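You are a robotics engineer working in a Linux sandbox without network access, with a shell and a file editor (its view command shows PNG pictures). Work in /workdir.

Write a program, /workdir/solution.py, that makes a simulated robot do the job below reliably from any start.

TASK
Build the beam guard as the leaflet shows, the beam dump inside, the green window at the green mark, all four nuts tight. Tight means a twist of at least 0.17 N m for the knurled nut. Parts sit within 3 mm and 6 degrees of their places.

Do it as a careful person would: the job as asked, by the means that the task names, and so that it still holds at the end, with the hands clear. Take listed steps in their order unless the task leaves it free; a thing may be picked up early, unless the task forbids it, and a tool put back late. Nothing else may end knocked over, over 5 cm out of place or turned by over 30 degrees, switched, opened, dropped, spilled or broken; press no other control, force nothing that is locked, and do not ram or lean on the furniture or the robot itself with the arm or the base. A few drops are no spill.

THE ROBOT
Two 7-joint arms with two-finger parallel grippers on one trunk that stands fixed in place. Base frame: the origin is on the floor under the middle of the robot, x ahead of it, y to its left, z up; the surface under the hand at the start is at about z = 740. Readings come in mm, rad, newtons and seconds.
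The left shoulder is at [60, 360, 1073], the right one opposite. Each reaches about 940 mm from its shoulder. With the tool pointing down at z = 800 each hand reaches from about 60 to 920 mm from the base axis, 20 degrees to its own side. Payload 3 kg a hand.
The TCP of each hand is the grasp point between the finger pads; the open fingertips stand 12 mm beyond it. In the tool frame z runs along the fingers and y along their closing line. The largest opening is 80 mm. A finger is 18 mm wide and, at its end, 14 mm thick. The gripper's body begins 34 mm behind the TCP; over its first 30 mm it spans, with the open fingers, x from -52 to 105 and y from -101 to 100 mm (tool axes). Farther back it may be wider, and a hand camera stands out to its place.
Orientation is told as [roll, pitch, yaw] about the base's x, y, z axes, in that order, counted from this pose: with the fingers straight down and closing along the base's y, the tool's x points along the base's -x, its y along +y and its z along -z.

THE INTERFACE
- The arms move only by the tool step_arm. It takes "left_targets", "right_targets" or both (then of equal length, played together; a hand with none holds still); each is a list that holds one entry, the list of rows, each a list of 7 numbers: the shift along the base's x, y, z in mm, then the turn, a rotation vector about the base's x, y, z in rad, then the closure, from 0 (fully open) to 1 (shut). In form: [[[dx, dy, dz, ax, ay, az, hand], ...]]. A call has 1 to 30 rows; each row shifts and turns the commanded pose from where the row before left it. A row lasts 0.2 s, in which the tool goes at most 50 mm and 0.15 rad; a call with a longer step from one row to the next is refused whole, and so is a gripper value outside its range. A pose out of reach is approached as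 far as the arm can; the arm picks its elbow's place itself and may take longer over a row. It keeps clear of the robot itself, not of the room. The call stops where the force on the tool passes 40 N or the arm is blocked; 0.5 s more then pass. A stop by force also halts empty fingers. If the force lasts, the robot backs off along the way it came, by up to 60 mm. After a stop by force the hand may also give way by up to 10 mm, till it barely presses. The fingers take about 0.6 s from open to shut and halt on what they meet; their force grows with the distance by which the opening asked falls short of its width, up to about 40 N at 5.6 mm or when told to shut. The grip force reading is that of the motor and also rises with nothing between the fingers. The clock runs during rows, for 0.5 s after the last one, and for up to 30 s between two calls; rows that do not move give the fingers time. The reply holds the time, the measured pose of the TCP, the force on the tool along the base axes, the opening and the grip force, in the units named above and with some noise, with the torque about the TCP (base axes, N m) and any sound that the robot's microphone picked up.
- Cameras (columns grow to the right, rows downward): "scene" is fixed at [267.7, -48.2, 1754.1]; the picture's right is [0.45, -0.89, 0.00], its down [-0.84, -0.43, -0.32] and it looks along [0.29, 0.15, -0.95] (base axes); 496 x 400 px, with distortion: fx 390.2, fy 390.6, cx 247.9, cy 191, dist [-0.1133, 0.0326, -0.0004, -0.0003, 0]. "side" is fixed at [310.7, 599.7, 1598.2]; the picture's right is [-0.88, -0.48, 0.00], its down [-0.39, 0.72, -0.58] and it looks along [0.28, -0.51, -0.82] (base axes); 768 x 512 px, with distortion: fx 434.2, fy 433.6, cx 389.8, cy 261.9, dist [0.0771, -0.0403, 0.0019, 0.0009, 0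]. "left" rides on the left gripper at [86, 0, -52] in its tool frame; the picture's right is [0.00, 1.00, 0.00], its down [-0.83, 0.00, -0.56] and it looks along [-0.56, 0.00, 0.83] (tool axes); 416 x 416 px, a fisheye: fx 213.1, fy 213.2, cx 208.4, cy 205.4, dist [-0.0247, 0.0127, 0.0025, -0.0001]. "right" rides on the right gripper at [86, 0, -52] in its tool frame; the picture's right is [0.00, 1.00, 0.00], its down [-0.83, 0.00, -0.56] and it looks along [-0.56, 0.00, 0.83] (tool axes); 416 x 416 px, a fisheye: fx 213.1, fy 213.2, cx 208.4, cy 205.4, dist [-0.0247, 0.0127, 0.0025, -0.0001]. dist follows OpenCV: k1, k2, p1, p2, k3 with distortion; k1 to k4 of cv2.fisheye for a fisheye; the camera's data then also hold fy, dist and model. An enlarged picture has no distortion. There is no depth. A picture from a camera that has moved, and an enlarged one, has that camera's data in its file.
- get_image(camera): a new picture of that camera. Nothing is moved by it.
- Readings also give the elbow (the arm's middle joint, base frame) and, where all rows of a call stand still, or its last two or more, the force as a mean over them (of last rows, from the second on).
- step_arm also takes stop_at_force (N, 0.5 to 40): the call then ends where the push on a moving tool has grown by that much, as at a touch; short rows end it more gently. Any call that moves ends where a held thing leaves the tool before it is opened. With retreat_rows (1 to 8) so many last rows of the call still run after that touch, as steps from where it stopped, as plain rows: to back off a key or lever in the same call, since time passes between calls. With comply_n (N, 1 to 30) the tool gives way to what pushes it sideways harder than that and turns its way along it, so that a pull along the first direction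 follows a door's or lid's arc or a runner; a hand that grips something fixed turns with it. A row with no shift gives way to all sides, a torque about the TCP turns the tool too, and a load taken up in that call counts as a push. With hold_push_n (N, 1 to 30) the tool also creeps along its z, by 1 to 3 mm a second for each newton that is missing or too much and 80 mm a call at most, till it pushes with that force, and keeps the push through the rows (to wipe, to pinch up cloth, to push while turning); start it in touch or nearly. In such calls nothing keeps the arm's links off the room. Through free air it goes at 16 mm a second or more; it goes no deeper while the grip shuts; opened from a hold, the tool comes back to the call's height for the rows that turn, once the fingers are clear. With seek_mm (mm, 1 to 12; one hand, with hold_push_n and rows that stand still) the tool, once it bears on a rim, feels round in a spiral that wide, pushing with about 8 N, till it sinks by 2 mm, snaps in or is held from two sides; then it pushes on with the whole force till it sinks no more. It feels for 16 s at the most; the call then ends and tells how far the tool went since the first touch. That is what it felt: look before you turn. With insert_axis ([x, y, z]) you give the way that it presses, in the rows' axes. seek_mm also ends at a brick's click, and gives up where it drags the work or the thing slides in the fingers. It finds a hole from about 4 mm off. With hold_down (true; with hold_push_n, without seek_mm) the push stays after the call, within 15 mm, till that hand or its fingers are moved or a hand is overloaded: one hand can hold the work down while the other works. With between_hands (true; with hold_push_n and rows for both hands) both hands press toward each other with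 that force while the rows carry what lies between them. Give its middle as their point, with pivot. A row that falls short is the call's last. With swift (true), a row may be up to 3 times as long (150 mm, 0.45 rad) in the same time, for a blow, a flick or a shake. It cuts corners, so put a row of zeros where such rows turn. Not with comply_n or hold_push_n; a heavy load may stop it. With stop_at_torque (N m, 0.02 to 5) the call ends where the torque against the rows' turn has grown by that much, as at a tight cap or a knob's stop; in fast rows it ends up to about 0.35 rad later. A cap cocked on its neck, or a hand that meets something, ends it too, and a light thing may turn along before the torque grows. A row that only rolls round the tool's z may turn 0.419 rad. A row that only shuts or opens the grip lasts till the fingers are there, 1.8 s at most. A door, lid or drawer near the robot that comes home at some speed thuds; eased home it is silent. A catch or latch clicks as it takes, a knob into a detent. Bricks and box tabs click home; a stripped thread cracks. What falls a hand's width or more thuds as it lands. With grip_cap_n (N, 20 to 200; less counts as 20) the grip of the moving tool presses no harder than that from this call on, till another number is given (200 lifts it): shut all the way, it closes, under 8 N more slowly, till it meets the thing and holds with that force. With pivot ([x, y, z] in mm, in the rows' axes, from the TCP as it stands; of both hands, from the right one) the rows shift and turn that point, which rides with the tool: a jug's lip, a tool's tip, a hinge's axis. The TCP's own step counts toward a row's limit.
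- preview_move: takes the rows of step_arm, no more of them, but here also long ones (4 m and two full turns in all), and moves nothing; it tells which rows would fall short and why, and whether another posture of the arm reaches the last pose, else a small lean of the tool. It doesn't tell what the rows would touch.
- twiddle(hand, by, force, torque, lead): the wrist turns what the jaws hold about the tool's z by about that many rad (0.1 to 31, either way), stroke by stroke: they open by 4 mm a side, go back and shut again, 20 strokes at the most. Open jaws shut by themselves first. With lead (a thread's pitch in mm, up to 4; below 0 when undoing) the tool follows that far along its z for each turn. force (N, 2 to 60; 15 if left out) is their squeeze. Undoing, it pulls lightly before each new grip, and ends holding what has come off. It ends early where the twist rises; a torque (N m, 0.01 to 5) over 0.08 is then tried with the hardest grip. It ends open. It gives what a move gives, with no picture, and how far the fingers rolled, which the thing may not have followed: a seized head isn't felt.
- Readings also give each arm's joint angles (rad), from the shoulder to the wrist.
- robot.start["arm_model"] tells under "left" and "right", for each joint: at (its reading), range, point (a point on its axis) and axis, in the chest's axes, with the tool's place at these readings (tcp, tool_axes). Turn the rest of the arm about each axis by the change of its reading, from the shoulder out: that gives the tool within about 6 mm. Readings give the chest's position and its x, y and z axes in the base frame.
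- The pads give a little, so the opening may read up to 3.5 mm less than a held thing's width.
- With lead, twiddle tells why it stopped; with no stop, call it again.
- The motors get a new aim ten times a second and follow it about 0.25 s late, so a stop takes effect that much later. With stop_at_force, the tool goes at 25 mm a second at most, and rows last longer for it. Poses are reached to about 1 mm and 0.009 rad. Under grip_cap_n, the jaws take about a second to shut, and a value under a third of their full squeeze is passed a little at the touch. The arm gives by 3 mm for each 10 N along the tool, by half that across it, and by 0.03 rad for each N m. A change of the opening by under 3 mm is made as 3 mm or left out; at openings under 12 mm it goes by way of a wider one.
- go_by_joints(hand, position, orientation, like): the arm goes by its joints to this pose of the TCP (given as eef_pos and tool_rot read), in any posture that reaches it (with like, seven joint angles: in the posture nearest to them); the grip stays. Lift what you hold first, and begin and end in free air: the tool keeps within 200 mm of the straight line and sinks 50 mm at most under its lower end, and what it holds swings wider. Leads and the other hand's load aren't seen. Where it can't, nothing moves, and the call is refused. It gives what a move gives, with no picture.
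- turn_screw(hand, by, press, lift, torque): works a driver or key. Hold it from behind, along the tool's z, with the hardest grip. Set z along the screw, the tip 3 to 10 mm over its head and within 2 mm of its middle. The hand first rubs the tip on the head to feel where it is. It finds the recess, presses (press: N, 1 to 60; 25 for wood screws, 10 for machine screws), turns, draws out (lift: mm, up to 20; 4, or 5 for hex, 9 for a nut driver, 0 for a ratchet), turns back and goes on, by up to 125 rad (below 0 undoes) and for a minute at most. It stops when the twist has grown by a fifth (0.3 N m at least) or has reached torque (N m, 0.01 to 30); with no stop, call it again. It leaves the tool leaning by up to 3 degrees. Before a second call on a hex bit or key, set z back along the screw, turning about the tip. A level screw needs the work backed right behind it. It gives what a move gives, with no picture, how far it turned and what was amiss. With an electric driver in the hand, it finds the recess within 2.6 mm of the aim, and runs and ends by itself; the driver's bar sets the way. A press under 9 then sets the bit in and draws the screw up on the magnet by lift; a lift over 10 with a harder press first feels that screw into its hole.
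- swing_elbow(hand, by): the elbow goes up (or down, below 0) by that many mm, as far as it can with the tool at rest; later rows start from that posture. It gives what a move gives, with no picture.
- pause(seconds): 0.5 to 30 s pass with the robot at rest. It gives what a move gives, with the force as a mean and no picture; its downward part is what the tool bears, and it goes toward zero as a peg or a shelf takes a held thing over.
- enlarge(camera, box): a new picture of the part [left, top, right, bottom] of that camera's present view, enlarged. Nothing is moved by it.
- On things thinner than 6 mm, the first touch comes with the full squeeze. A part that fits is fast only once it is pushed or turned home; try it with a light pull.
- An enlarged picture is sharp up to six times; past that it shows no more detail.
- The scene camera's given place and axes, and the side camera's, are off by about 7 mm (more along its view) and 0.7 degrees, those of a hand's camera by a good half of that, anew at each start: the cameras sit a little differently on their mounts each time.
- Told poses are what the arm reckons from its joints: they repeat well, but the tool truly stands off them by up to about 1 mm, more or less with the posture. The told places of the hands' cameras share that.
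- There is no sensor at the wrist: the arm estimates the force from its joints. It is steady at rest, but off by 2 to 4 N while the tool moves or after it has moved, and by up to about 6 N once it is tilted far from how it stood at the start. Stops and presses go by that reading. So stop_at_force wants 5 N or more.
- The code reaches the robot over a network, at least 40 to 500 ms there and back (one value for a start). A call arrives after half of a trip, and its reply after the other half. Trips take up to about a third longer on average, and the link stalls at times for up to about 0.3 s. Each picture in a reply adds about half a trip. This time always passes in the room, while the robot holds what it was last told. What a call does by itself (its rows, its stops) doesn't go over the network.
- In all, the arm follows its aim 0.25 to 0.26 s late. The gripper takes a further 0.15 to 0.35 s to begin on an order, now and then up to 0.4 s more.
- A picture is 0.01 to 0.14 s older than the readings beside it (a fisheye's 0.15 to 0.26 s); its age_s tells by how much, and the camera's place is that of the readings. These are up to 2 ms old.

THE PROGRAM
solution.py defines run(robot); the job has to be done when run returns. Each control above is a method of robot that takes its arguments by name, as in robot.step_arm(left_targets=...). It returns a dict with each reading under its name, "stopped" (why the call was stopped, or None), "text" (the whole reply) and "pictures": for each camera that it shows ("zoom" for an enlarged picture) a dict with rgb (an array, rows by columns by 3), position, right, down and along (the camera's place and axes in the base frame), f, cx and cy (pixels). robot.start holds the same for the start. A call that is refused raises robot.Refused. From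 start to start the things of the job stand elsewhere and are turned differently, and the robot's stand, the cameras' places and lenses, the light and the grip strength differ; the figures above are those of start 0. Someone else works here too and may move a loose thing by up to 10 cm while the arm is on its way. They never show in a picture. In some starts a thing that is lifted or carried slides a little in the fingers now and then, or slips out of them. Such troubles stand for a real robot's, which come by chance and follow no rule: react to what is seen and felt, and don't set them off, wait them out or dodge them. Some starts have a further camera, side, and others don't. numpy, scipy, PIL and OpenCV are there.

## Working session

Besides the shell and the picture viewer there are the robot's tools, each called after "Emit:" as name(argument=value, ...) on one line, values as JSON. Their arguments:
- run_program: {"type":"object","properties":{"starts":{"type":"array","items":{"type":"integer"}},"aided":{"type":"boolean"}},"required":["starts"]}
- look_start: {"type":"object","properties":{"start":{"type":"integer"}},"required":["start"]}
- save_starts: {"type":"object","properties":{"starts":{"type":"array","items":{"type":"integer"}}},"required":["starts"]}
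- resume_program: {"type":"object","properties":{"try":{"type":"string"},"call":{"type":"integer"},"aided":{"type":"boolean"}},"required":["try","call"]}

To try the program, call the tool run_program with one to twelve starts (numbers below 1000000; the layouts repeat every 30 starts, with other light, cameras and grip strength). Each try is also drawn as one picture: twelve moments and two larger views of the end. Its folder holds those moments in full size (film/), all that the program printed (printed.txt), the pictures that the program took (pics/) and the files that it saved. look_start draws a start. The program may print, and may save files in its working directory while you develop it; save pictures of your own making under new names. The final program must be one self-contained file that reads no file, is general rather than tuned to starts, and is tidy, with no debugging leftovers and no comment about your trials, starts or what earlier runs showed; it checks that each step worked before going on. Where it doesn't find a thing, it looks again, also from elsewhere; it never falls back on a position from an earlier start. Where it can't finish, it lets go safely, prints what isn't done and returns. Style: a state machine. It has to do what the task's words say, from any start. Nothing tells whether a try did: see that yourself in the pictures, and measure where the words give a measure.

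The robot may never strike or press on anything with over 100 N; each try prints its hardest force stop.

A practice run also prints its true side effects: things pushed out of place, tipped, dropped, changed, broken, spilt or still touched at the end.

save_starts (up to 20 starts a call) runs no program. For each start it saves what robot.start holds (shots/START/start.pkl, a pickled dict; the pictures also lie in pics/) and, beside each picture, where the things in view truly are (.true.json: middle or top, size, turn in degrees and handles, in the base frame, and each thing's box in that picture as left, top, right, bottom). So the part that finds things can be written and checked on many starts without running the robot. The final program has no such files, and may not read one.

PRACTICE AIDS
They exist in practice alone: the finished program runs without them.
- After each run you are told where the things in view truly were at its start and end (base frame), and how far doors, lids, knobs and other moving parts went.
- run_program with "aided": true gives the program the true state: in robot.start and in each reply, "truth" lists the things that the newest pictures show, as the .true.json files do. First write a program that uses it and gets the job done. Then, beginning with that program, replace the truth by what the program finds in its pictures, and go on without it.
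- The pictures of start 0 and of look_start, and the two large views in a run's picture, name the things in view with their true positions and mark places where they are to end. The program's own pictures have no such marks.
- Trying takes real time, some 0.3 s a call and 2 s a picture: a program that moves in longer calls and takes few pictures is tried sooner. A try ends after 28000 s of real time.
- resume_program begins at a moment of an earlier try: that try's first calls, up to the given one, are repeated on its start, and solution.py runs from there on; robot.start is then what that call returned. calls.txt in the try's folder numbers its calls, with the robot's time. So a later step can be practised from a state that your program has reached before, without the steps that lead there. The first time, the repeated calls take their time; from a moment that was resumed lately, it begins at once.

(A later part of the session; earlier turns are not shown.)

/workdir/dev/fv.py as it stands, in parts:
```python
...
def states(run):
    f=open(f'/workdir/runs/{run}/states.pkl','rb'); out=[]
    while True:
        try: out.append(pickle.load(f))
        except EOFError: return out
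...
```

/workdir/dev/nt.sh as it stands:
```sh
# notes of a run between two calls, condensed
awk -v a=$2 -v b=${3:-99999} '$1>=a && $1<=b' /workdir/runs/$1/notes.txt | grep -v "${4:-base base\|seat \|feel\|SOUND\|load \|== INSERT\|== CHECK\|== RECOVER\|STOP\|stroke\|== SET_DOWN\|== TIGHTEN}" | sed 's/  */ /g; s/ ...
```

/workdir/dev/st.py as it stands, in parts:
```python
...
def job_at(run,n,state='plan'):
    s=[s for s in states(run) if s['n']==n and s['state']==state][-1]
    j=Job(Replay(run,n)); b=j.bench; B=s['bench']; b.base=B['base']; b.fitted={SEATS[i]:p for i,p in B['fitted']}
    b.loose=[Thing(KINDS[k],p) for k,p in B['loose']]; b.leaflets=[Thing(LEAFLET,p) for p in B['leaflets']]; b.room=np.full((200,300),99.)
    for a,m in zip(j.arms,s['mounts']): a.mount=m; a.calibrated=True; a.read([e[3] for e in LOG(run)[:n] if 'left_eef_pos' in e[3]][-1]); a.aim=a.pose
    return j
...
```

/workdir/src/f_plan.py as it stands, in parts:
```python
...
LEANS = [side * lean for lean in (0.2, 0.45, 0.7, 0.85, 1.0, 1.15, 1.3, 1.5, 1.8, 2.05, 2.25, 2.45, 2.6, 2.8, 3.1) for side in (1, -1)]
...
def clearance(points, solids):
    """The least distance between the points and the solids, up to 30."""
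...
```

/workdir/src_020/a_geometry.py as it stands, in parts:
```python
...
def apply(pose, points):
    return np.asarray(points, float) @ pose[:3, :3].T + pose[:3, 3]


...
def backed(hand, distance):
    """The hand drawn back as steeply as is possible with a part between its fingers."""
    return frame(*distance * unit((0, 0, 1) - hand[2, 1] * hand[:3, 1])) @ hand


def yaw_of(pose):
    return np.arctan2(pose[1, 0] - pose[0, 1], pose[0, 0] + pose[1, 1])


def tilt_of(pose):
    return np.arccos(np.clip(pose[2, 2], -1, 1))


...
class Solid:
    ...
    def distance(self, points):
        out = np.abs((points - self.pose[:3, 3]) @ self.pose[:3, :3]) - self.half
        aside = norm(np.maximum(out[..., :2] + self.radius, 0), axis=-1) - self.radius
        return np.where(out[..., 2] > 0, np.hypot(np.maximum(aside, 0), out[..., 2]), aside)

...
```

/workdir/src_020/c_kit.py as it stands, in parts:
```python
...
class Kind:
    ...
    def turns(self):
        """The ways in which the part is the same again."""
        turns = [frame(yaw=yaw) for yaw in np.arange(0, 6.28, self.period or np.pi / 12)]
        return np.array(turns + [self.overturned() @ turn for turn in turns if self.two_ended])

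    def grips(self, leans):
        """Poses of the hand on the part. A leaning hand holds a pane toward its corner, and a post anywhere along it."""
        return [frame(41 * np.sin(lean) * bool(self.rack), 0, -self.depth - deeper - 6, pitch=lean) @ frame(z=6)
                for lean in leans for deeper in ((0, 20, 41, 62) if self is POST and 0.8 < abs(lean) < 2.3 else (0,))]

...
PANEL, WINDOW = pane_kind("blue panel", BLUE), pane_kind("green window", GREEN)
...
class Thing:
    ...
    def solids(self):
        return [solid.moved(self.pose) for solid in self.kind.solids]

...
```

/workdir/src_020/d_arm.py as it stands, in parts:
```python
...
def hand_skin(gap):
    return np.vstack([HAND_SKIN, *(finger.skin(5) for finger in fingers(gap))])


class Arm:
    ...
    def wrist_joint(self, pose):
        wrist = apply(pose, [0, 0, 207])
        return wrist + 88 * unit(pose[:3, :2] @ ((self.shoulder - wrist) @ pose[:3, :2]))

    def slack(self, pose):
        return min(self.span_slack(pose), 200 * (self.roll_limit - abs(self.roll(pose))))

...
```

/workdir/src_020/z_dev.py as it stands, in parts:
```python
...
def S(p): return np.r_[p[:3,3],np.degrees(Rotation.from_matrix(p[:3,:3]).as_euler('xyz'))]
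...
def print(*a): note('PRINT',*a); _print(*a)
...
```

Emit:
run_program(starts=[60,61,62,64,65,66,68,69,70,73,74,76])

```text
start 60: the program ran to its end; ended at 1486 s after 942 calls; force stops 0; side effects: none; picture: runs/021_start60/film.png
truly, at the start (base frame, mm): guard base middle [590.0, 39.0, 809.0], turned -87.0 degrees; beam dump middle [663.0, 267.0, 758.0], turned -107.0 degrees; guard panel middle [660.0, -135.0, 798.0], turned -90.0 degrees; guard panel middle [534.0, -135.0, 798.0], turned -90.0 degrees; guard panel middle [618.0, -135.0, 798.0], turned -90.0 degrees; laser window middle [576.0, -135.0, 798.0], turned -90.0 degrees; slotted post middle [633.0, -252.0, 795.0], turned -58.0 degrees; slotted post middle [390.0, -141.0, 795.0], turned -40.0 degrees; slotted post middle [455.0, -65.0, 795.0], turned 148.0 degrees; slotted post middle [751.0, 254.0, 795.0], turned -40.0 degrees; guard roof middle [416.0, 331.0, 755.0], turned 18.0 degrees; knurled nut middle [337.0, 162.0, 747.0], turned -78.0 degrees; knurled nut middle [445.0, 121.0, 755.0], turned -97.0 degrees; knurled nut middle [363.0, 37.0, 747.0], turned 69.0 degrees; knurled nut middle [368.0, -51.0, 747.0], turned 153.0 degrees; nut board middle [443.0, 100.0, 747.0], turned -97.0 degrees
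truly, at the end (base frame, mm): guard base middle [589.0, 39.0, 809.0], turned -87.0 degrees; beam dump middle [589.0, 39.0, 766.0], turned -179.0 degrees; guard panel middle [586.0, 102.0, 806.0], turned -177.0 degrees; guard panel middle [592.0, -23.0, 806.0], turned -177.0 degrees; guard panel middle [650.0, 44.0, 806.0], turned -87.0 degrees; laser window middle [527.0, 37.0, 806.0], turned -87.0 degrees; slotted post middle [530.0, -26.0, 804.0], turned -177.0 degrees; slotted post middle [647.0, 104.0, 804.0], turned 4.0 degrees; slotted post middle [654.0, -19.0, 804.0], turned -87.0 degrees; slotted post middle [523.0, 98.0, 804.0], turned -86.0 degrees; guard roof middle [589.0, 39.0, 874.0], turned 3.0 degrees; knurled nut middle [530.0, -26.0, 871.0], turned -131.0 degrees; knurled nut middle [647.0, 105.0, 871.0], turned 71.0 degrees; knurled nut middle [654.0, -19.0, 871.0], turned -47.0 degrees; knurled nut middle [523.0, 98.0, 871.0], turned 112.0 degrees; clamp bar middle [436.0, -600.0, 761.0], turned -90.0 degrees
The nut is not where it was seen.
The beam guard is built and its nuts are tight.

start 61: the program ran to its end; ended at 1566 s after 937 calls; force stops 0; side effects: none; picture: runs/021_start61/film.png
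truly, at the start (base frame, mm): guard base middle [506.0, -127.0, 809.0], turned -91.0 degrees; beam dump middle [631.0, 82.0, 758.0], turned 163.0 degrees; guard panel middle [632.0, -300.0, 798.0], turned -89.0 degrees; guard panel middle [506.0, -303.0, 798.0], turned -89.0 degrees; guard panel middle [590.0, -301.0, 798.0], turned -89.0 degrees; laser window middle [548.0, -302.0, 798.0], turned -89.0 degrees; slotted post middle [414.0, -382.0, 795.0], turned -10.0 degrees; slotted post middle [477.0, -458.0, 795.0], turned 121.0 degrees; slotted post middle [441.0, -285.0, 795.0], turned 16.0 degrees; slotted post middle [659.0, 4.0, 795.0], turned -173.0 degrees; guard roof middle [427.0, 93.0, 755.0], turned -52.0 degrees; knurled nut middle [381.0, -61.0, 747.0], turned -158.0 degrees; knurled nut middle [316.0, -58.0, 747.0], turned 151.0 degrees; knurled nut middle [289.0, -169.0, 747.0], turned 169.0 degrees; knurled nut middle [361.0, -312.0, 755.0], turned -9.0 degrees; end stop middle [517.0, -530.0, 767.0], turned 0.0 degrees
truly, at the end (base frame, mm): guard base middle [506.0, -127.0, 809.0], turned -91.0 degrees; beam dump middle [506.0, -127.0, 766.0], turned 102.0 degrees; guard panel middle [506.0, -189.0, 806.0], turned 179.0 degrees; guard panel middle [508.0, -64.0, 806.0], turned 179.0 degrees; guard panel middle [568.0, -128.0, 806.0], turned -91.0 degrees; laser window middle [445.0, -126.0, 806.0], turned -91.0 degrees; slotted post middle [569.0, -66.0, 804.0], turned -90.0 degrees; slotted post middle [567.0, -190.0, 804.0], turned -1.0 degrees; slotted post middle [443.0, -188.0, 804.0], turned -91.0 degrees; slotted post middle [445.0, -64.0, 804.0], turned 90.0 degrees; guard roof middle [506.0, -126.0, 874.0], turned -91.0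 degrees; knurled nut middle [566.0, -190.0, 871.0], turned -86.0 degrees; knurled nut middle [445.0, -64.0, 871.0], turned 88.0 degrees; knurled nut middle [569.0, -66.0, 871.0], turned 133.0 degrees; knurled nut middle [443.0, -188.0, 871.0], turned -119.0 degrees; vee block middle [463.0, -577.0, 762.0], turned 0.0 degrees
The beam guard is built and its nuts are tight.

start 62: the program ran to its end; ended at 1705 s after 1090 calls; force stops 0; side effects: none; picture: runs/021_start62/film.png
truly, at the start (base frame, mm): guard base middle [546.0, 67.0, 809.0], turned -86.0 degrees; beam dump middle [596.0, 378.0, 758.0], turned 13.0 degrees; guard panel middle [617.0, -178.0, 798.0], turned -93.0 degrees; guard panel middle [491.0, -172.0, 798.0], turned -93.0 degrees; guard panel middle [575.0, -176.0, 798.0], turned -93.0 degrees; laser window middle [533.0, -174.0, 798.0], turned -93.0 degrees; slotted post middle [340.0, 47.0, 795.0], turned -19.0 degrees; slotted post middle [430.0, -171.0, 795.0], turned -29.0 degrees; slotted post middle [380.0, -51.0, 795.0], turned -3.0 degrees; slotted post middle [663.0, 276.0, 795.0], turned -102.0 degrees; guard roof middle [446.0, 297.0, 755.0], turned 91.0 degrees; knurled nut middle [426.0, 160.0, 751.0], turned -168.0 degrees; knurled nut middle [412.0, 91.0, 755.0], turned -90.0 degrees; knurled nut middle [412.0, 49.0, 755.0], turned -90.0 degrees; knurled nut middle [412.0, 7.0, 755.0], turned -90.0 degrees; panel rack middle [554.0, -175.0, 753.0], turned -93.0 degrees
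truly, at the end (base frame, mm): guard base middle [546.0, 66.0, 809.0], turned -86.0 degrees; beam dump middle [546.0, 66.0, 766.0], turned -134.0 degrees; guard panel middle [550.0, 5.0, 806.0], turned 4.0 degrees; guard panel middle [607.0, 70.0, 806.0], turned -87.0 degrees; guard panel middle [542.0, 129.0, 806.0], turned 4.0 degrees; laser window middle [484.0, 63.0, 806.0], turned -86.0 degrees; slotted post middle [488.0, 1.0, 804.0], turned -177.0 degrees; slotted post middle [611.0, 9.0, 804.0], turned -86.0 degrees; slotted post middle [480.0, 124.0, 804.0], turned -86.0 degrees; slotted post middle [603.0, 133.0, 804.0], turned -87.0 degrees; guard roof middle [546.0, 66.0, 874.0], turned 94.0 degrees; knurled nut middle [612.0, 9.0, 871.0], turned 179.0 degrees; knurled nut middle [480.0, 124.0, 871.0], turned -162.0 degrees; knurled nut middle [603.0, 132.0, 871.0], turned 60.0 degrees; knurled nut middle [488.0, 0.0, 871.0], turned -136.0 degrees; clamp bar middle [436.0, -600.0, 761.0], turned -90.0 degrees
The post stops 130 mm over its place.
PLAN: no nut is to be had
SET_DOWN: the nut has slipped out
The nut is not where it was seen.
The beam guard is built and its nuts are tight.

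start 64: the program ran to its end; ended at 1455 s after 882 calls; force stops 0; side effects: none; picture: runs/021_start64/film.png
truly, at the start (base frame, mm): guard base middle [693.0, -34.0, 809.0], turned -68.0 degrees; beam dump middle [785.0, 123.0, 758.0], turned -101.0 degrees; guard panel middle [744.0, -241.0, 798.0], turned -92.0 degrees; guard panel middle [618.0, -238.0, 798.0], turned -92.0 degrees; guard panel middle [702.0, -240.0, 798.0], turned -92.0 degrees; laser window middle [660.0, -239.0, 798.0], turned -92.0 degrees; slotted post middle [457.0, -203.0, 795.0], turned -59.0 degrees; slotted post middle [518.0, -369.0, 795.0], turned 105.0 degrees; slotted post middle [731.0, -355.0, 795.0], turned 51.0 degrees; slotted post middle [759.0, 196.0, 795.0], turned 172.0 degrees; guard roof middle [583.0, 204.0, 755.0], turned -118.0 degrees; knurled nut middle [426.0, 140.0, 747.0], turned 123.0 degrees; knurled nut middle [462.0, 22.0, 747.0], turned 174.0 degrees; knurled nut middle [450.0, -62.0, 747.0], turned 124.0 degrees; knurled nut middle [543.0, -197.0, 747.0], turned -41.0 degrees; panel rack middle [681.0, -239.0, 753.0], turned -92.0 degrees
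truly, at the end (base frame, mm): guard base middle [693.0, -34.0, 809.0], turned -68.0 degrees; beam dump middle [693.0, -34.0, 766.0], turned 26.0 degrees; guard panel middle [670.0, 23.0, 806.0], turned -158.0 degrees; guard panel middle [717.0, -91.0, 806.0], turned -158.0 degrees; guard panel middle [751.0, -11.0, 806.0], turned 112.0 degrees; laser window middle [637.0, -57.0, 806.0], turned -68.0 degrees; slotted post middle [613.0, 0.0, 804.0], turned -68.0 degrees; slotted post middle [659.0, -115.0, 804.0], turned 112.0 degrees; slotted post middle [774.0, -68.0, 804.0], turned 23.0 degrees; slotted post middle [727.0, 46.0, 804.0], turned 21.0 degrees; guard roof middle [693.0, -34.0, 874.0], turned -158.0 degrees; knurled nut middle [612.0, 0.0, 871.0], turned 26.0 degrees; knurled nut middle [774.0, -68.0, 871.0], turned 72.0 degrees; knurled nut middle [727.0, 47.0, 871.0], turned 101.0 degrees; knurled nut middle [659.0, -115.0, 871.0], turned 43.0 degrees; spacer sleeve middle [490.0, -580.0, 761.0], turned -90.0 degrees
The beam guard is built and its nuts are tight.

start 65: the program ran to its end; ended at 1358 s after 877 calls; force stops 0; side effects: none; picture: runs/021_start65/film.png
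truly, at the start (base frame, mm): guard base middle [616.0, -64.0, 809.0], turned -93.0 degrees; beam dump middle [701.0, 108.0, 758.0], turned 129.0 degrees; guard panel middle [702.0, -280.0, 798.0], turned -102.0 degrees; guard panel middle [578.0, -254.0, 798.0], turned -102.0 degrees; guard panel middle [661.0, -272.0, 798.0], turned -102.0 degrees; laser window middle [619.0, -263.0, 798.0], turned -102.0 degrees; slotted post middle [502.0, -412.0, 795.0], turned -85.0 degrees; slotted post middle [796.0, -371.0, 795.0], turned -75.0 degrees; slotted post middle [443.0, -293.0, 795.0], turned 157.0 degrees; slotted post middle [704.0, 189.0, 795.0], turned -120.0 degrees; guard roof middle [548.0, 159.0, 755.0], turned 86.0 degrees; knurled nut middle [461.0, 20.0, 755.0], turned 107.0 degrees; knurled nut middle [381.0, -181.0, 747.0], turned 52.0 degrees; knurled nut middle [440.0, -50.0, 755.0], turned 38.0 degrees; knurled nut middle [473.0, -165.0, 747.0], turned -69.0 degrees; panel rack middle [640.0, -267.0, 753.0], turned -102.0 degrees
truly, at the end (base frame, mm): guard base middle [616.0, -64.0, 809.0], turned -93.0 degrees; beam dump middle [615.0, -64.0, 766.0], turned -99.0 degrees; guard panel middle [619.0, -3.0, 806.0], turned 177.0 degrees; guard panel middle [614.0, -127.0, 806.0], turned 177.0 degrees; guard panel middle [678.0, -67.0, 806.0], turned -93.0 degrees; laser window middle [554.0, -61.0, 806.0], turned -93.0 degrees; slotted post middle [550.0, -123.0, 804.0], turned 177.0 degrees; slotted post middle [681.0, -6.0, 804.0], turned -3.0 degrees; slotted post middle [674.0, -130.0, 804.0], turned -3.0 degrees; slotted post middle [557.0, 1.0, 804.0], turned 176.0 degrees; guard roof middle [615.0, -64.0, 874.0], turned 87.0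 degrees; knurled nut middle [681.0, -5.0, 871.0], turned -86.0 degrees; knurled nut middle [557.0, 1.0, 871.0], turned 10.0 degrees; knurled nut middle [674.0, -129.0, 871.0], turned 82.0 degrees; knurled nut middle [550.0, -123.0, 871.0], turned -74.0 degrees; spacer sleeve middle [440.0, -630.0, 761.0], turned -90.0 degrees
INSERT: the post has slipped out
The beam guard is built and its nuts are tight.

start 66: the program ran to its end; ended at 1784 s after 928 calls; force stops 0; side effects: none; picture: runs/021_start66/film.png
truly, at the start (base frame, mm): guard base middle [615.0, 62.0, 809.0], turned 9.0 degrees; beam dump middle [616.0, 215.0, 758.0], turned -137.0 degrees; guard panel middle [696.0, -145.0, 798.0], turned -99.0 degrees; guard panel middle [571.0, -127.0, 798.0], turned -99.0 degrees; guard panel middle [654.0, -139.0, 798.0], turned -99.0 degrees; laser window middle [613.0, -133.0, 798.0], turned -99.0 degrees; slotted post middle [595.0, -258.0, 795.0], turned -123.0 degrees; slotted post middle [433.0, -142.0, 795.0], turned 0.0 degrees; slotted post middle [397.0, -57.0, 795.0], turned 75.0 degrees; slotted post middle [716.0, 230.0, 795.0], turned 54.0 degrees; guard roof middle [463.0, 367.0, 755.0], turned 104.0 degrees; knurled nut middle [434.0, 187.0, 747.0], turned -91.0 degrees; knurled nut middle [470.0, 8.0, 755.0], turned -98.0 degrees; knurled nut middle [433.0, 104.0, 747.0], turned 25.0 degrees; knurled nut middle [458.0, -75.0, 755.0], turned -98.0 degrees; end stop middle [617.0, -330.0, 767.0], turned 0.0 degrees
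truly, at the end (base frame, mm): guard base middle [615.0, 62.0, 809.0], turned 9.0 degrees; beam dump middle [615.0, 62.0, 766.0], turned -104.0 degrees; guard panel middle [606.0, 124.0, 806.0], turned -171.0 degrees; guard panel middle [554.0, 52.0, 806.0], turned -81.0 degrees; guard panel middle [677.0, 73.0, 806.0], turned -81.0 degrees; laser window middle [625.0, 1.0, 806.0], turned -171.0 degrees; slotted post middle [564.0, -9.0, 804.0], turned -170.0 degrees; slotted post middle [667.0, 133.0, 804.0], turned 100.0 degrees; slotted post middle [544.0, 114.0, 804.0], turned -172.0 degrees; slotted post middle [686.0, 11.0, 804.0], turned 8.0 degrees; guard roof middle [615.0, 62.0, 874.0], turned 9.0 degrees; knurled nut middle [564.0, -9.0, 871.0], turned -152.0 degrees; knurled nut middle [686.0, 11.0, 871.0], turned -132.0 degrees; knurled nut middle [544.0, 113.0, 871.0], turned -54.0 degrees; knurled nut middle [667.0, 133.0, 871.0], turned 155.0 degrees; thick washer middle [440.0, -560.0, 757.0], turned -90.0 degrees
The post stops 130 mm over its place.
The beam guard is built and its nuts are tight.

start 68: the program ran to its end; ended at 2085 s after 1013 calls; force stops 0; side effects: none; picture: runs/021_start68/film.png
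truly, at the start (base frame, mm): guard base middle [653.0, 9.0, 809.0], turned 15.0 degrees; beam dump middle [670.0, 167.0, 758.0], turned -116.0 degrees; guard panel middle [720.0, -211.0, 798.0], turned -88.0 degrees; guard panel middle [595.0, -216.0, 798.0], turned -88.0 degrees; guard panel middle [679.0, -213.0, 798.0], turned -88.0 degrees; laser window middle [637.0, -214.0, 798.0], turned -88.0 degrees; slotted post middle [402.0, 174.0, 795.0], turned -147.0 degrees; slotted post middle [530.0, -185.0, 795.0], turned -19.0 degrees; slotted post middle [450.0, -192.0, 795.0], turned 5.0 degrees; slotted post middle [742.0, 287.0, 795.0], turned -56.0 degrees; guard roof middle [483.0, 335.0, 755.0], turned -76.0 degrees; knurled nut middle [483.0, 183.0, 747.0], turned -2.0 degrees; knurled nut middle [382.0, 44.0, 747.0], turned -77.0 degrees; knurled nut middle [512.0, -50.0, 747.0], turned 76.0 degrees; knurled nut middle [401.0, -79.0, 747.0], turned -23.0 degrees; panel rack middle [658.0, -214.0, 753.0], turned -88.0 degrees
truly, at the end (base frame, mm): guard base middle [653.0, 10.0, 809.0], turned 15.0 degrees; beam dump middle [653.0, 10.0, 766.0], turned 4.0 degrees; guard panel middle [638.0, 71.0, 806.0], turned 15.0 degrees; guard panel middle [594.0, -7.0, 806.0], turned -75.0 degrees; guard panel middle [713.0, 26.0, 806.0], turned -75.0 degrees; laser window middle [669.0, -50.0, 806.0], turned -165.0 degrees; slotted post middle [609.0, -66.0, 804.0], turned 105.0 degrees; slotted post middle [729.0, -34.0, 804.0], turned 104.0 degrees; slotted post middle [697.0, 86.0, 804.0], turned -77.0 degrees; slotted post middle [577.0, 54.0, 804.0], turned 16.0 degrees; guard roof middle [653.0, 10.0, 874.0], turned 105.0 degrees; knurled nut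 middle [609.0, -66.0, 871.0], turned -138.0 degrees; knurled nut middle [697.0, 86.0, 871.0], turned -11.0 degrees; knurled nut middle [729.0, -34.0, 871.0], turned -42.0 degrees; knurled nut middle [577.0, 54.0, 871.0], turned 70.0 degrees; spacer sleeve middle [440.0, -570.0, 761.0], turned -90.0 degrees
INSERT: the post has slipped out
solution.py:1179: UserWarning: Gimbal lock detected. Setting third angle to zero since it is not possible to uniquely determine all angles.
  state = getattr(self, state.name.lower())()
INSERT: the roof has slipped out
The beam guard is built and its nuts are tight.

start 69: the program ran to its end; ended at 1792 s after 1014 calls; force stops 0; side effects: none; picture: runs/021_start69/film.png
truly, at the start (base frame, mm): guard base middle [523.0, 103.0, 809.0], turned -88.0 degrees; beam dump middle [622.0, 293.0, 758.0], turned 160.0 degrees; guard panel middle [554.0, -107.0, 798.0], turned -70.0 degrees; guard panel middle [436.0, -151.0, 798.0], turned -70.0 degrees; guard panel middle [514.0, -121.0, 798.0], turned -70.0 degrees; laser window middle [475.0, -136.0, 798.0], turned -70.0 degrees; slotted post middle [340.0, -116.0, 795.0], turned -103.0 degrees; slotted post middle [654.0, -22.0, 795.0], turned -169.0 degrees; slotted post middle [704.0, -218.0, 795.0], turned 67.0 degrees; slotted post middle [729.0, 337.0, 795.0], turned 9.0 degrees; guard roof middle [455.0, 332.0, 755.0], turned 9.0 degrees; knurled nut middle [304.0, 32.0, 747.0], turned -92.0 degrees; knurled nut middle [363.0, 133.0, 750.0], turned 3.0 degrees; knurled nut middle [390.0, 13.0, 755.0], turned 33.0 degrees; knurled nut middle [337.0, -55.0, 747.0], turned 110.0 degrees; scrap tray middle [567.0, 500.0, 752.0], turned -90.0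 degrees
truly, at the end (base frame, mm): guard base middle [523.0, 103.0, 809.0], turned -88.0 degrees; beam dump middle [523.0, 104.0, 766.0], turned 28.0 degrees; guard panel middle [525.0, 41.0, 806.0], turned -178.0 degrees; guard panel middle [521.0, 166.0, 806.0], turned 2.0 degrees; guard panel middle [585.0, 105.0, 806.0], turned -88.0 degrees; laser window middle [462.0, 101.0, 806.0], turned -88.0 degrees; slotted post middle [587.0, 43.0, 804.0], turned -177.0 degrees; slotted post middle [459.0, 163.0, 804.0], turned 92.0 degrees; slotted post middle [464.0, 39.0, 804.0], turned 2.0 degrees; slotted post middle [583.0, 167.0, 804.0], turned 3.0 degrees; guard roof middle [523.0, 103.0, 874.0], turned 2.0 degrees; knurled nut middle [463.0, 39.0, 871.0], turned 158.0 degrees; knurled nut middle [587.0, 43.0, 871.0], turned -35.0 degrees; knurled nut middle [459.0, 163.0, 871.0], turned 87.0 degrees; knurled nut middle [583.0, 167.0, 871.0], turned 85.0 degrees; clamp bar middle [386.0, -600.0, 761.0], turned -90.0 degrees
SET_DOWN: the nut has slipped out
The nut is not where it was seen.
The nut stops 11 mm over its place.
The beam guard is built and its nuts are tight.

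start 70: the program ran to its end; ended at 1627 s after 911 calls; force stops 0; side effects: none; picture: runs/021_start70/film.png
truly, at the start (base frame, mm): guard base middle [652.0, 0.0, 809.0], turned -171.0 degrees; beam dump middle [743.0, 232.0, 758.0], turned 20.0 degrees; guard panel middle [723.0, -208.0, 798.0], turned -78.0 degrees; guard panel middle [599.0, -234.0, 798.0], turned -78.0 degrees; guard panel middle [681.0, -216.0, 798.0], turned -78.0 degrees; laser window middle [640.0, -225.0, 798.0], turned -78.0 degrees; slotted post middle [387.0, -155.0, 795.0], turned -67.0 degrees; slotted post middle [505.0, -240.0, 795.0], turned 46.0 degrees; slotted post middle [441.0, -238.0, 795.0], turned 130.0 degrees; slotted post middle [663.0, 246.0, 795.0], turned -162.0 degrees; guard roof middle [501.0, 270.0, 755.0], turned 27.0 degrees; knurled nut middle [500.0, 48.0, 747.0], turned -56.0 degrees; knurled nut middle [515.0, 106.0, 747.0], turned -179.0 degrees; knurled nut middle [460.0, -114.0, 747.0], turned -11.0 degrees; knurled nut middle [489.0, -171.0, 747.0], turned 162.0 degrees; panel rack middle [661.0, -221.0, 753.0], turned -78.0 degrees
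truly, at the end (base frame, mm): guard base middle [651.0, 0.0, 809.0], turned -171.0 degrees; beam dump middle [651.0, 0.0, 766.0], turned -135.0 degrees; guard panel middle [659.0, -61.0, 806.0], turned -171.0 degrees; guard panel middle [590.0, -10.0, 806.0], turned -81.0 degrees; guard panel middle [713.0, 10.0, 806.0], turned -81.0 degrees; laser window middle [642.0, 61.0, 806.0], turned 9.0 degrees; slotted post middle [580.0, 51.0, 804.0], turned -172.0 degrees; slotted post middle [722.0, -51.0, 804.0], turned -171.0 degrees; slotted post middle [703.0, 71.0, 804.0], turned 99.0 degrees; slotted post middle [600.0, -72.0, 804.0], turned -171.0 degrees; guard roof middle [651.0, 1.0, 874.0], turned 9.0 degrees; knurled nut middle [722.0, -51.0, 871.0], turned -71.0 degrees; knurled nut middle [703.0, 71.0, 871.0], turned -160.0 degrees; knurled nut middle [580.0, 51.0, 871.0], turned -7.0 degrees; knurled nut middle [600.0, -71.0, 871.0], turned -168.0 degrees; spacer sleeve middle [440.0, -570.0, 761.0], turned -90.0 degrees
The roof is not where it was seen.
The beam guard is built and its nuts are tight.

start 73: the program ran to its end; ended at 1713 s after 935 calls; force stops 0; side effects: none; picture: runs/021_start73/film.png
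truly, at the start (base frame, mm): guard base middle [494.0, 46.0, 809.0], turned -93.0 degrees; beam dump middle [568.0, 238.0, 758.0], turned -145.0 degrees; guard panel middle [633.0, -132.0, 798.0], turned -88.0 degrees; guard panel middle [507.0, -137.0, 798.0], turned -88.0 degrees; guard panel middle [591.0, -133.0, 798.0], turned -88.0 degrees; laser window middle [549.0, -135.0, 798.0], turned -88.0 degrees; slotted post middle [299.0, -178.0, 795.0], turned 162.0 degrees; slotted post middle [386.0, -145.0, 795.0], turned -174.0 degrees; slotted post middle [447.0, -268.0, 795.0], turned 69.0 degrees; slotted post middle [664.0, 89.0, 795.0], turned -76.0 degrees; guard roof middle [419.0, 302.0, 755.0], turned 156.0 degrees; knurled nut middle [292.0, 142.0, 747.0], turned -133.0 degrees; knurled nut middle [283.0, 34.0, 747.0], turned 158.0 degrees; knurled nut middle [357.0, 61.0, 755.0], turned -95.0 degrees; knurled nut middle [380.0, -87.0, 747.0], turned 119.0 degrees; vee block middle [571.0, -377.0, 762.0], turned 0.0 degrees
truly, at the end (base frame, mm): guard base middle [494.0, 46.0, 809.0], turned -93.0 degrees; beam dump middle [495.0, 46.0, 766.0], turned -72.0 degrees; guard panel middle [556.0, 43.0, 806.0], turned -93.0 degrees; guard panel middle [491.0, -15.0, 806.0], turned -3.0 degrees; guard panel middle [498.0, 109.0, 806.0], turned 177.0 degrees; laser window middle [432.0, 49.0, 806.0], turned -93.0 degrees; slotted post middle [553.0, -18.0, 804.0], turned -93.0 degrees; slotted post middle [559.0, 105.0, 804.0], turned 176.0 degrees; slotted post middle [435.0, 111.0, 804.0], turned -2.0 degrees; slotted post middle [429.0, -13.0, 804.0], turned 178.0 degrees; guard roof middle [495.0, 46.0, 874.0], turned -2.0 degrees; knurled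 nut middle [435.0, 111.0, 871.0], turned 37.0 degrees; knurled nut middle [429.0, -13.0, 871.0], turned 37.0 degrees; knurled nut middle [559.0, 105.0, 871.0], turned -42.0 degrees; knurled nut middle [553.0, -19.0, 871.0], turned 97.0 degrees; clamp bar middle [386.0, -600.0, 761.0], turned -90.0 degrees
The nut stops 8 mm over its place.
The beam guard is built and its nuts are tight.

start 74: the program ran to its end; ended at 1523 s after 936 calls; force stops 0; side effects: none; picture: runs/021_start74/film.png
truly, at the start (base frame, mm): guard base middle [646.0, -52.0, 809.0], turned -83.0 degrees; beam dump middle [722.0, 103.0, 758.0], turned 58.0 degrees; guard panel middle [736.0, -232.0, 798.0], turned -88.0 degrees; guard panel middle [610.0, -235.0, 798.0], turned -88.0 degrees; guard panel middle [694.0, -233.0, 798.0], turned -88.0 degrees; laser window middle [652.0, -234.0, 798.0], turned -88.0 degrees; slotted post middle [526.0, -203.0, 795.0], turned -164.0 degrees; slotted post middle [438.0, -256.0, 795.0], turned 176.0 degrees; slotted post middle [640.0, -340.0, 795.0], turned -124.0 degrees; slotted post middle [741.0, 239.0, 795.0], turned -146.0 degrees; guard roof middle [496.0, 214.0, 755.0], turned 153.0 degrees; knurled nut middle [480.0, 47.0, 755.0], turned -77.0 degrees; knurled nut middle [403.0, -7.0, 747.0], turned 126.0 degrees; knurled nut middle [427.0, -158.0, 747.0], turned -118.0 degrees; knurled nut middle [485.0, -150.0, 747.0], turned -173.0 degrees; nut board middle [494.0, -14.0, 747.0], turned -77.0 degrees
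truly, at the end (base frame, mm): guard base middle [645.0, -52.0, 809.0], turned -83.0 degrees; beam dump middle [645.0, -53.0, 766.0], turned -160.0 degrees; guard panel middle [638.0, 9.0, 806.0], turned -173.0 degrees; guard panel middle [706.0, -44.0, 806.0], turned -83.0 degrees; guard panel middle [653.0, -114.0, 806.0], turned -173.0 degrees; laser window middle [584.0, -61.0, 806.0], turned -83.0 degrees; slotted post middle [591.0, -122.0, 804.0], turned -173.0 degrees; slotted post middle [714.0, -106.0, 804.0], turned 99.0 degrees; slotted post middle [698.0, 17.0, 804.0], turned -173.0 degrees; slotted post middle [576.0, 2.0, 804.0], turned 97.0 degrees; guard roof middle [646.0, -52.0, 874.0], turned -173.0 degrees; knurled nut middle [699.0, 17.0, 871.0], turned 149.0 degrees; knurled nut middle [591.0, -121.0, 871.0], turned -26.0 degrees; knurled nut middle [714.0, -106.0, 871.0], turned 134.0 degrees; knurled nut middle [576.0, 2.0, 871.0], turned -136.0 degrees; spacer sleeve middle [440.0, -580.0, 761.0], turned -90.0 degrees
The beam guard is built and its nuts are tight.

start 76: the program ran to its end; ended at 865 s after 528 calls; force stops 0; side effects: none; picture: runs/021_start76/film.png
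truly, at the start (base frame, mm): guard base middle [550.0, -156.0, 809.0], turned 86.0 degrees; beam dump middle [638.0, -5.0, 758.0], turned -134.0 degrees; guard panel middle [704.0, -344.0, 798.0], turned -92.0 degrees; guard panel middle [578.0, -339.0, 798.0], turned -92.0 degrees; guard panel middle [662.0, -343.0, 798.0], turned -92.0 degrees; laser window middle [620.0, -341.0, 798.0], turned -92.0 degrees; slotted post middle [441.0, -321.0, 795.0], turned -22.0 degrees; slotted post middle [372.0, -375.0, 795.0], turned -150.0 degrees; slotted post middle [498.0, -309.0, 795.0], turned -84.0 degrees; slotted post middle [538.0, -18.0, 795.0], turned -59.0 degrees; guard roof middle [433.0, 139.0, 755.0], turned -46.0 degrees; knurled nut middle [409.0, -33.0, 755.0], turned -91.0 degrees; knurled nut middle [356.0, -177.0, 747.0], turned 105.0 degrees; knurled nut middle [418.0, -239.0, 747.0], turned -71.0 degrees; knurled nut middle [362.0, -324.0, 747.0], turned 99.0 degrees; end stop middle [567.0, -530.0, 767.0], turned 0.0 degrees
truly, at the end (base frame, mm): guard base middle [550.0, -156.0, 809.0], turned 86.0 degrees; beam dump middle [550.0, -156.0, 766.0], turned 162.0 degrees; guard panel middle [704.0, -344.0, 798.0], turned -92.0 degrees; guard panel middle [489.0, -152.0, 806.0], turned -94.0 degrees; guard panel middle [555.0, -94.0, 806.0], turned 176.0 degrees; laser window middle [620.0, -341.0, 798.0], turned -92.0 degrees; slotted post middle [492.0, -90.0, 804.0], turned -93.0 degrees; slotted post middle [485.0, -214.0, 804.0], turned -94.0 degrees; slotted post middle [608.0, -222.0, 804.0], turned -94.0 degrees; slotted post middle [616.0, -98.0, 804.0], turned -94.0 degrees; guard roof middle [433.0, 139.0, 755.0], turned -46.0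 degrees; knurled nut middle [409.0, -33.0, 755.0], turned -91.0 degrees; knurled nut middle [356.0, -177.0, 747.0], turned 105.0 degrees; knurled nut middle [330.0, 10.0, 747.0], turned 138.0 degrees; knurled nut middle [362.0, -324.0, 747.0], turned 99.0 degrees; spacer sleeve middle [390.0, -680.0, 761.0], turned -90.0 degrees
PLAN: no blue panel is to be had
PLAN: no blue panel is to be had
PLAN: no blue panel is to be had
PLAN: no blue panel is to be had
PLAN: no blue panel is to be had
PLAN: no blue panel is to be had
PLAN: no blue panel is to be had
PLAN: no blue panel is to be had
PLAN: no blue panel is to be had
Not done: blue panel not fitted, green window not fitted, roof not fitted, nut not fitted, nut not fitted, nut not fitted, nut not fitted
```

```bash
cd /workdir; W=220 sh dev/nt.sh 021_start76 230 380 | head -40; cat dev/t13.py
```

```text
242 406 == PICK blue panel right [578.56 -338.26 849.85 -0 -0 87] -> [488 -152 858 0 -0 86] strain 6.0
251 422 loose anel 0.84 [578.39 -338.58 849 -0 87]
255 427 loose anel 0.84 [578.29 -338.6 849 -0 87]
279 462 == PICK blue panel right [662.46 -340.88 849.56 0 0 87] -> [553 -93 858 0 0 -3] strain 7.3
284 468 loose anel 0.81 [662.56 -342.16 849 -0 87]
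290 475 loose anel 0.95 [662.28 -342.32 849 -0 87]
314 512 PRINT PLAN: no blue panel is to be had
318 521 == SURVEY
338 535 parts anel[705 -343 849 0] ndow[621 -341 848 0] roof[433 140 771 0] nut[330 10 754 0] nut[409 -33 762 0] nut[362 -324 754 0] nut[356 -176 757 0] leaf [843. -164. -0.] [838 466 -0]
338 535 PRINT PLAN: no blue panel is to be had
344 560 == SURVEY
364 574 parts anel[705 -344 849 0] ndow[622 -341 847 0] roof[433 140 771 0] nut[330 11 754 0] nut[409 -32 762 0] nut[362 -324 753 0] nut[356 -176 755 0] leaf [843. -164. -0.] [838 466 -0]
364 574 PRINT PLAN: no blue panel is to be had
370 604 == SURVEY
from sv import *
class R:
    def __init__(s,n): s.start=pickle.load(open(f'/workdir/shots/{n}/start.pkl','rb'))
for n in map(int,sys.argv[1:]):
    V=survey(n); T=truth(n); B=Bench(); r=R(n); arms=[Arm(r,'left'),Arm(r,'right')]
    B.find_leaflets(V); B.find_base(V); B.map_room(V); B.find_parts(V); P=Planner(B,arms)
    for th in B.loose:
        t=min((t for t in T if t['name']==NAMES[th.kind]),key=lambda t:norm(th.pose[:2,3]-t['centre'][:2]))
        if t['tilt']<20: th.pose=frame(*t['centre'][:2],t['foot_top_z'][1],np.radians(t['yaw']))
    t=[t for t in T if t['name']=='guard base'][0]; B.base=frame(*t['centre'][:2],754,np.radians(t['yaw']))
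    print('==',n,'out of reach',round(P.pull_needed()),end=' | '); t0=time.time()
    for i in range(25):
        seats=next((x for x in([s for s in st if s not in B.fitted] for st in STEPS) if x),None)
        if not seats: break
        e=None
        if i<6 and (d:=P.pull_needed()) and not B.fitted and not hasattr(B,'pulled'):
            e=P.shifting(P.in_front_of_base(d))
            if not e: B.base=frame(-d)@B.base; B.pulled=1; print('PULL',end=' ')
        e=e or P.next_errand(seats)
        if not e: print('STUCK',seats[0].kind.name); break
        k=e.thing.kind
        if e.seat:
            B.loose.remove(e.thing); B.fitted[e.seat]=e.seat.pose; print(k.name[-2]+e.arm.side[0],end="")
            if k is NUT: print('',[len(P.sweep(a,e.target,B.solids(guard=B.guard(fitted={s:p for s,p in B.fitted.items() if s is not e.seat})))) for a in arms],end='')
            print(end=', ')
        else:
            print(f'[shift {k.name} {e.arm.side[0]} {e.strain:.1f} {S(e.origin)[:2].round()}->{S(e.target)[:2].round()} hand {tilt_of(e.origin@e.grip):.2f} {tilt_of(e.target@e.grip):.2f} tip {tilt_of(e.target):.1f} z {e.target[2,3]-k.top:.0f}]',end=', '); e.thing.shifted=True; e.thing.pose=frame(*e.target[:2,3],k.top,yaw_of(e.target)) if tilt_of(e.target)<k.rights+.1 else raised(e.target,-3)
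    print(f'{time.time()-t0:.0f}s')
```

View /workdir/runs/021_start76/film.png

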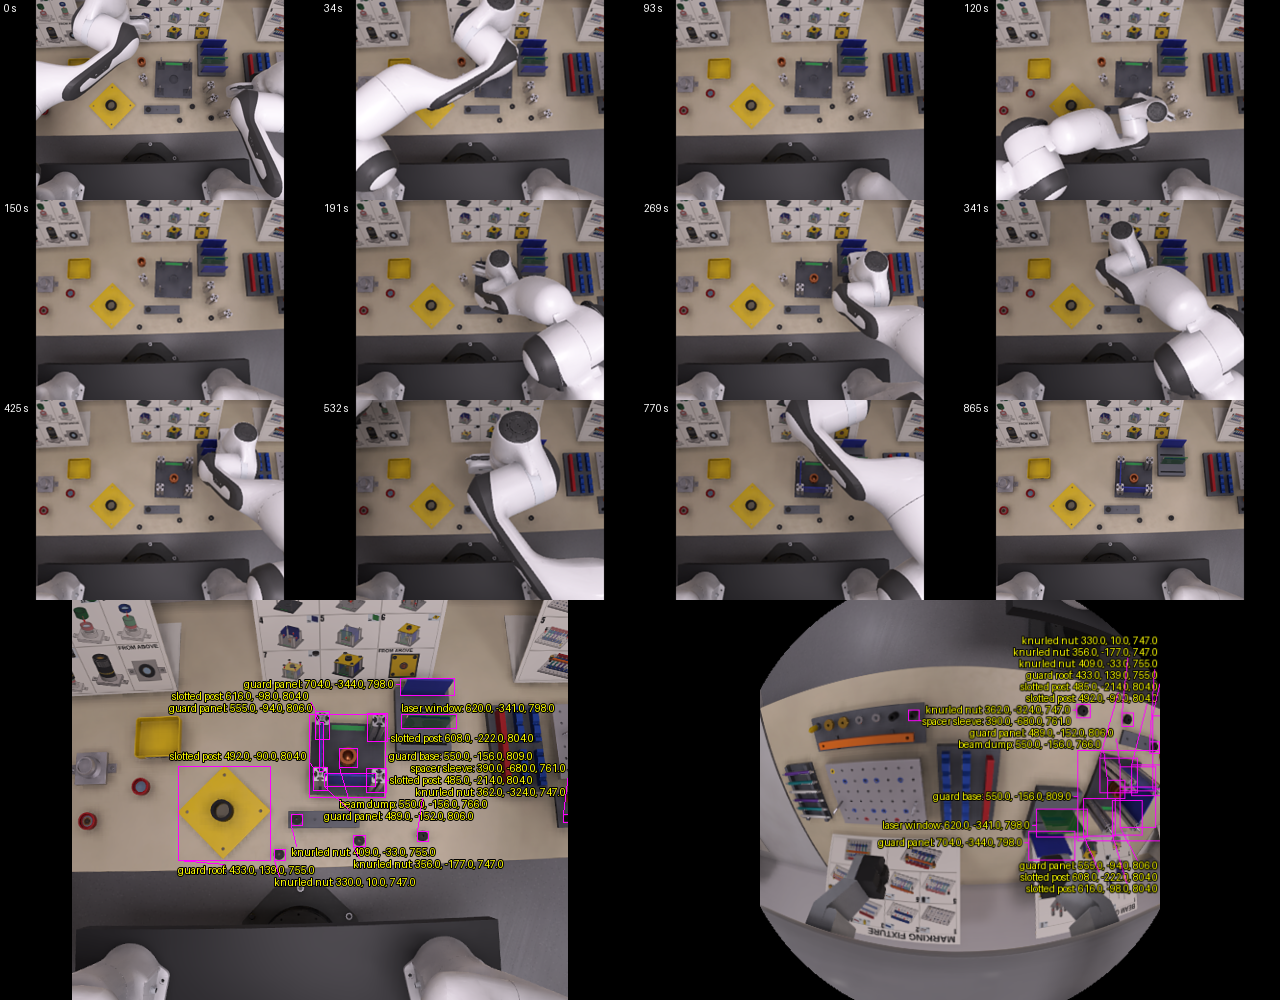

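```bash
cd /workdir/dev; python3 t13.py 16; cat > t41.py <<'E'
from st import *
r='021_start76'
s=[s for s in states(r) if s['state']=='plan' and s['n']==314][-1]
j=job_at(r,314); b=j.bench; b.room=s['bench']['room'].astype(float); P=j.planner
print([S(l.pose).round(1) for l in b.leaflets])
th=[t for t in b.loose if t.kind is PANEL][0]; print(S(th.pose))
sol=b.solids([th]); arm=j.arms[1]
for lean in [0]+LEANS[:14]:
  for grip in PANEL.grips([lean]):
    for o in th.pose@PANEL.turns():
        h=o@grip
        if tilt_of(h)>1.2: continue
        sk=apply(h,hand_skin(PANEL.opening))
        print(lean,round(np.degrees(yaw_of(o))),'slack',round(arm.slack(h)),round(arm.slack(backed(h,45))),'clear',round(clearance(sk,sol),1),'leaf',round(clearance(sk,b.leaflets[0].solids()),1),'wrist',round(min(x.distance(arm.wrist_joint(h)) for x in sol)),'self',round(clearance(apply(grip,hand_skin(PANEL.opening)),PANEL.solids),1))
E
python3 t41.py
```

```text
[array([ 843. , -163.9,  740.5,   -0. ,    0. ,   -0. ]), array([837.6, 465.8, 740.3,  -0. ,   0. ,  -0.3])]
[ 704.56 -343.28  849.38    0.      0.     88.12]Traceback (most recent call last):
  File "/workdir/dev/t13.py", line 5, in <module>
    V=survey(n); T=truth(n); B=Bench(); r=R(n); arms=[Arm(r,'left'),Arm(r,'right')]
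  File "/workdir/dev/sv.py", line 9, in survey
    P=pics(f'/workdir/runs/007_start{n}','survey'); return [stitch([mk(p) for t,p in P[i:i+4]],MOUNT) for i in range(0,16,4)]
  File "/workdir/dev/ld.py", line 9, in pics
    for tag,name,k,e in load(run):
                        ~~~~^^^^^
  File "/workdir/dev/ld.py", line 6, in load
    def load(run): return pickle.load(open(rundir(run)+'/log.pkl','rb'))
                                      ~~~~^^^^^^^^^^^^^^^^^^^^^^^^^^^^^
FileNotFoundError: [Errno 2] No such file or directory: '/workdir/runs/007_start16/log.pkl'
Traceback (most recent call last):
  File "/workdir/dev/t41.py", line 14, in <module>
    print(lean,round(np.degrees(yaw_of(o))),'slack',round(arm.slack(h)),round(arm.slack(backed(h,45))),'clear',round(clearance(sk,sol),1),'leaf',round(clearance(sk,b.leaflets[0].solids()),1),'wrist',round(min(x.distance(arm.wrist_joint(h)) for x in sol)),'self',round(clearance(apply(grip,hand_skin(PANEL.opening)),PANEL.solids),1))
                                                                                                                                                                                                       ~~~~~^^^^^^^^^^^^^^^^^^^^^^^^^^^^^^^^^^^^^^^^^^^^^^^^^^
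TypeError: type numpy.ndarray doesn't define __round__ method
```

```bash
cd /workdir/dev; sed -i 's/x.distance(arm.wrist_joint(h)) for x in sol))/float(x.distance(arm.wrist_joint(h))) for x in sol))/' t41.py; python3 t41.py; ls ../runs | awk -F_start '{print $1, $2%30}' | awk '$1>="014"{a[$2]=a[$2]" "$1} END{for(i=0;i<30;i++) printf "%d:%s | ", i,a[i]}'
```

```text
[array([ 843. , -163.9,  740.5,   -0. ,    0. ,   -0. ]), array([837.6, 465.8, 740.3,  -0. ,   0. ,  -0.3])]
[ 704.56 -343.28  849.38    0.      0.     88.12]
0 88 slack 149 149 clear 0.0 leaf 0.0 wrist 203 self 6.5
0 -92 slack 29 29 clear 0.0 leaf 0.0 wrist 203 self 6.5
0.2 88 slack 144 144 clear 0.0 leaf 0.0 wrist 187 self 6.5
0.2 -92 slack 45 45 clear 0.0 leaf 0.0 wrist 199 self 6.5
-0.2 88 slack 150 150 clear 0.0 leaf 0.0 wrist 199 self 6.5
-0.2 -92 slack 14 14 clear 0.0 leaf 0.0 wrist 187 self 6.5
0.45 88 slack 132 133 clear 0.0 leaf 0.0 wrist 161 self 6.5
0.45 -92 slack 64 64 clear 0.0 leaf 0.0 wrist 192 self 6.5
-0.45 88 slack 145 146 clear 0.0 leaf 0.0 wrist 192 self 6.5
-0.45 -92 slack -4 -4 clear 0.0 leaf 0.0 wrist 161 self 6.5
0.7 88 slack 115 118 clear 0.0 leaf 0.0 wrist 141 self 6.5
0.7 -92 slack 80 80 clear 3.3 leaf 3.3 wrist 191 self 6.5
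-0.7 88 slack 134 137 clear 3.3 leaf 3.3 wrist 191 self 6.5
-0.7 -92 slack -19 -19 clear 0.0 leaf 0.0 wrist 141 self 6.5
0.85 88 slack 103 107 clear -0.7 leaf 0.0 wrist 132 self 6.5
0.85 -92 slack 88 88 clear 13.4 leaf 13.4 wrist 192 self 6.5
-0.85 88 slack 125 130 clear 13.4 leaf 13.4 wrist 192 self 6.5
-0.85 -92 slack -27 -27 clear -0.7 leaf 0.0 wrist 132 self 6.5
1.0 88 slack 90 96 clear -3.0 leaf 0.0 wrist 109 self 6.5
1.0 -92 slack 95 95 clear 18.6 leaf 24.2 wrist 193 self 6.5
-1.0 88 slack 115 121 clear 18.6 leaf 24.2 wrist 193 self 6.5
-1.0 -92 slack -33 -33 clear -3.0 leaf 0.0 wrist 109 self 6.5
1.15 88 slack 77 84 clear -3.0 leaf 0.0 wrist 78 self 6.5
1.15 -92 slack 100 100 clear 21.4 leaf 30.0 wrist 196 self 6.5
-1.15 88 slack 104 112 clear 21.4 leaf 30.0 wrist 196 self 6.5
-1.15 -92 slack -38 -38 clear -3.0 leaf 0.0 wrist 78 self 6.5
0: 014 015 017 021 | 1: 014 015 016 017 021 | 2: 015 016 018 021 | 3: 014 020 | 4: 015 017 021 | 5: 015 016 017 021 | 6: 015 016 017 021 | 7: 018 020 | 8: 015 017 021 | 9: 015 017 021 | 10: 015 017 021 | 11: 018 020 | 12: 018 020 | 13: 015 017 021 | 14: 015 017 021 | 15: 019 020 | 16: 015 017 021 | 17: 019 020 | 18: 019 020 | 19: 017 | 20: 020 | 21: 020 | 22: | 23: 019 020 | 24: 020 | 25: | 26: 020 | 27: | 28: | 29: | 
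```

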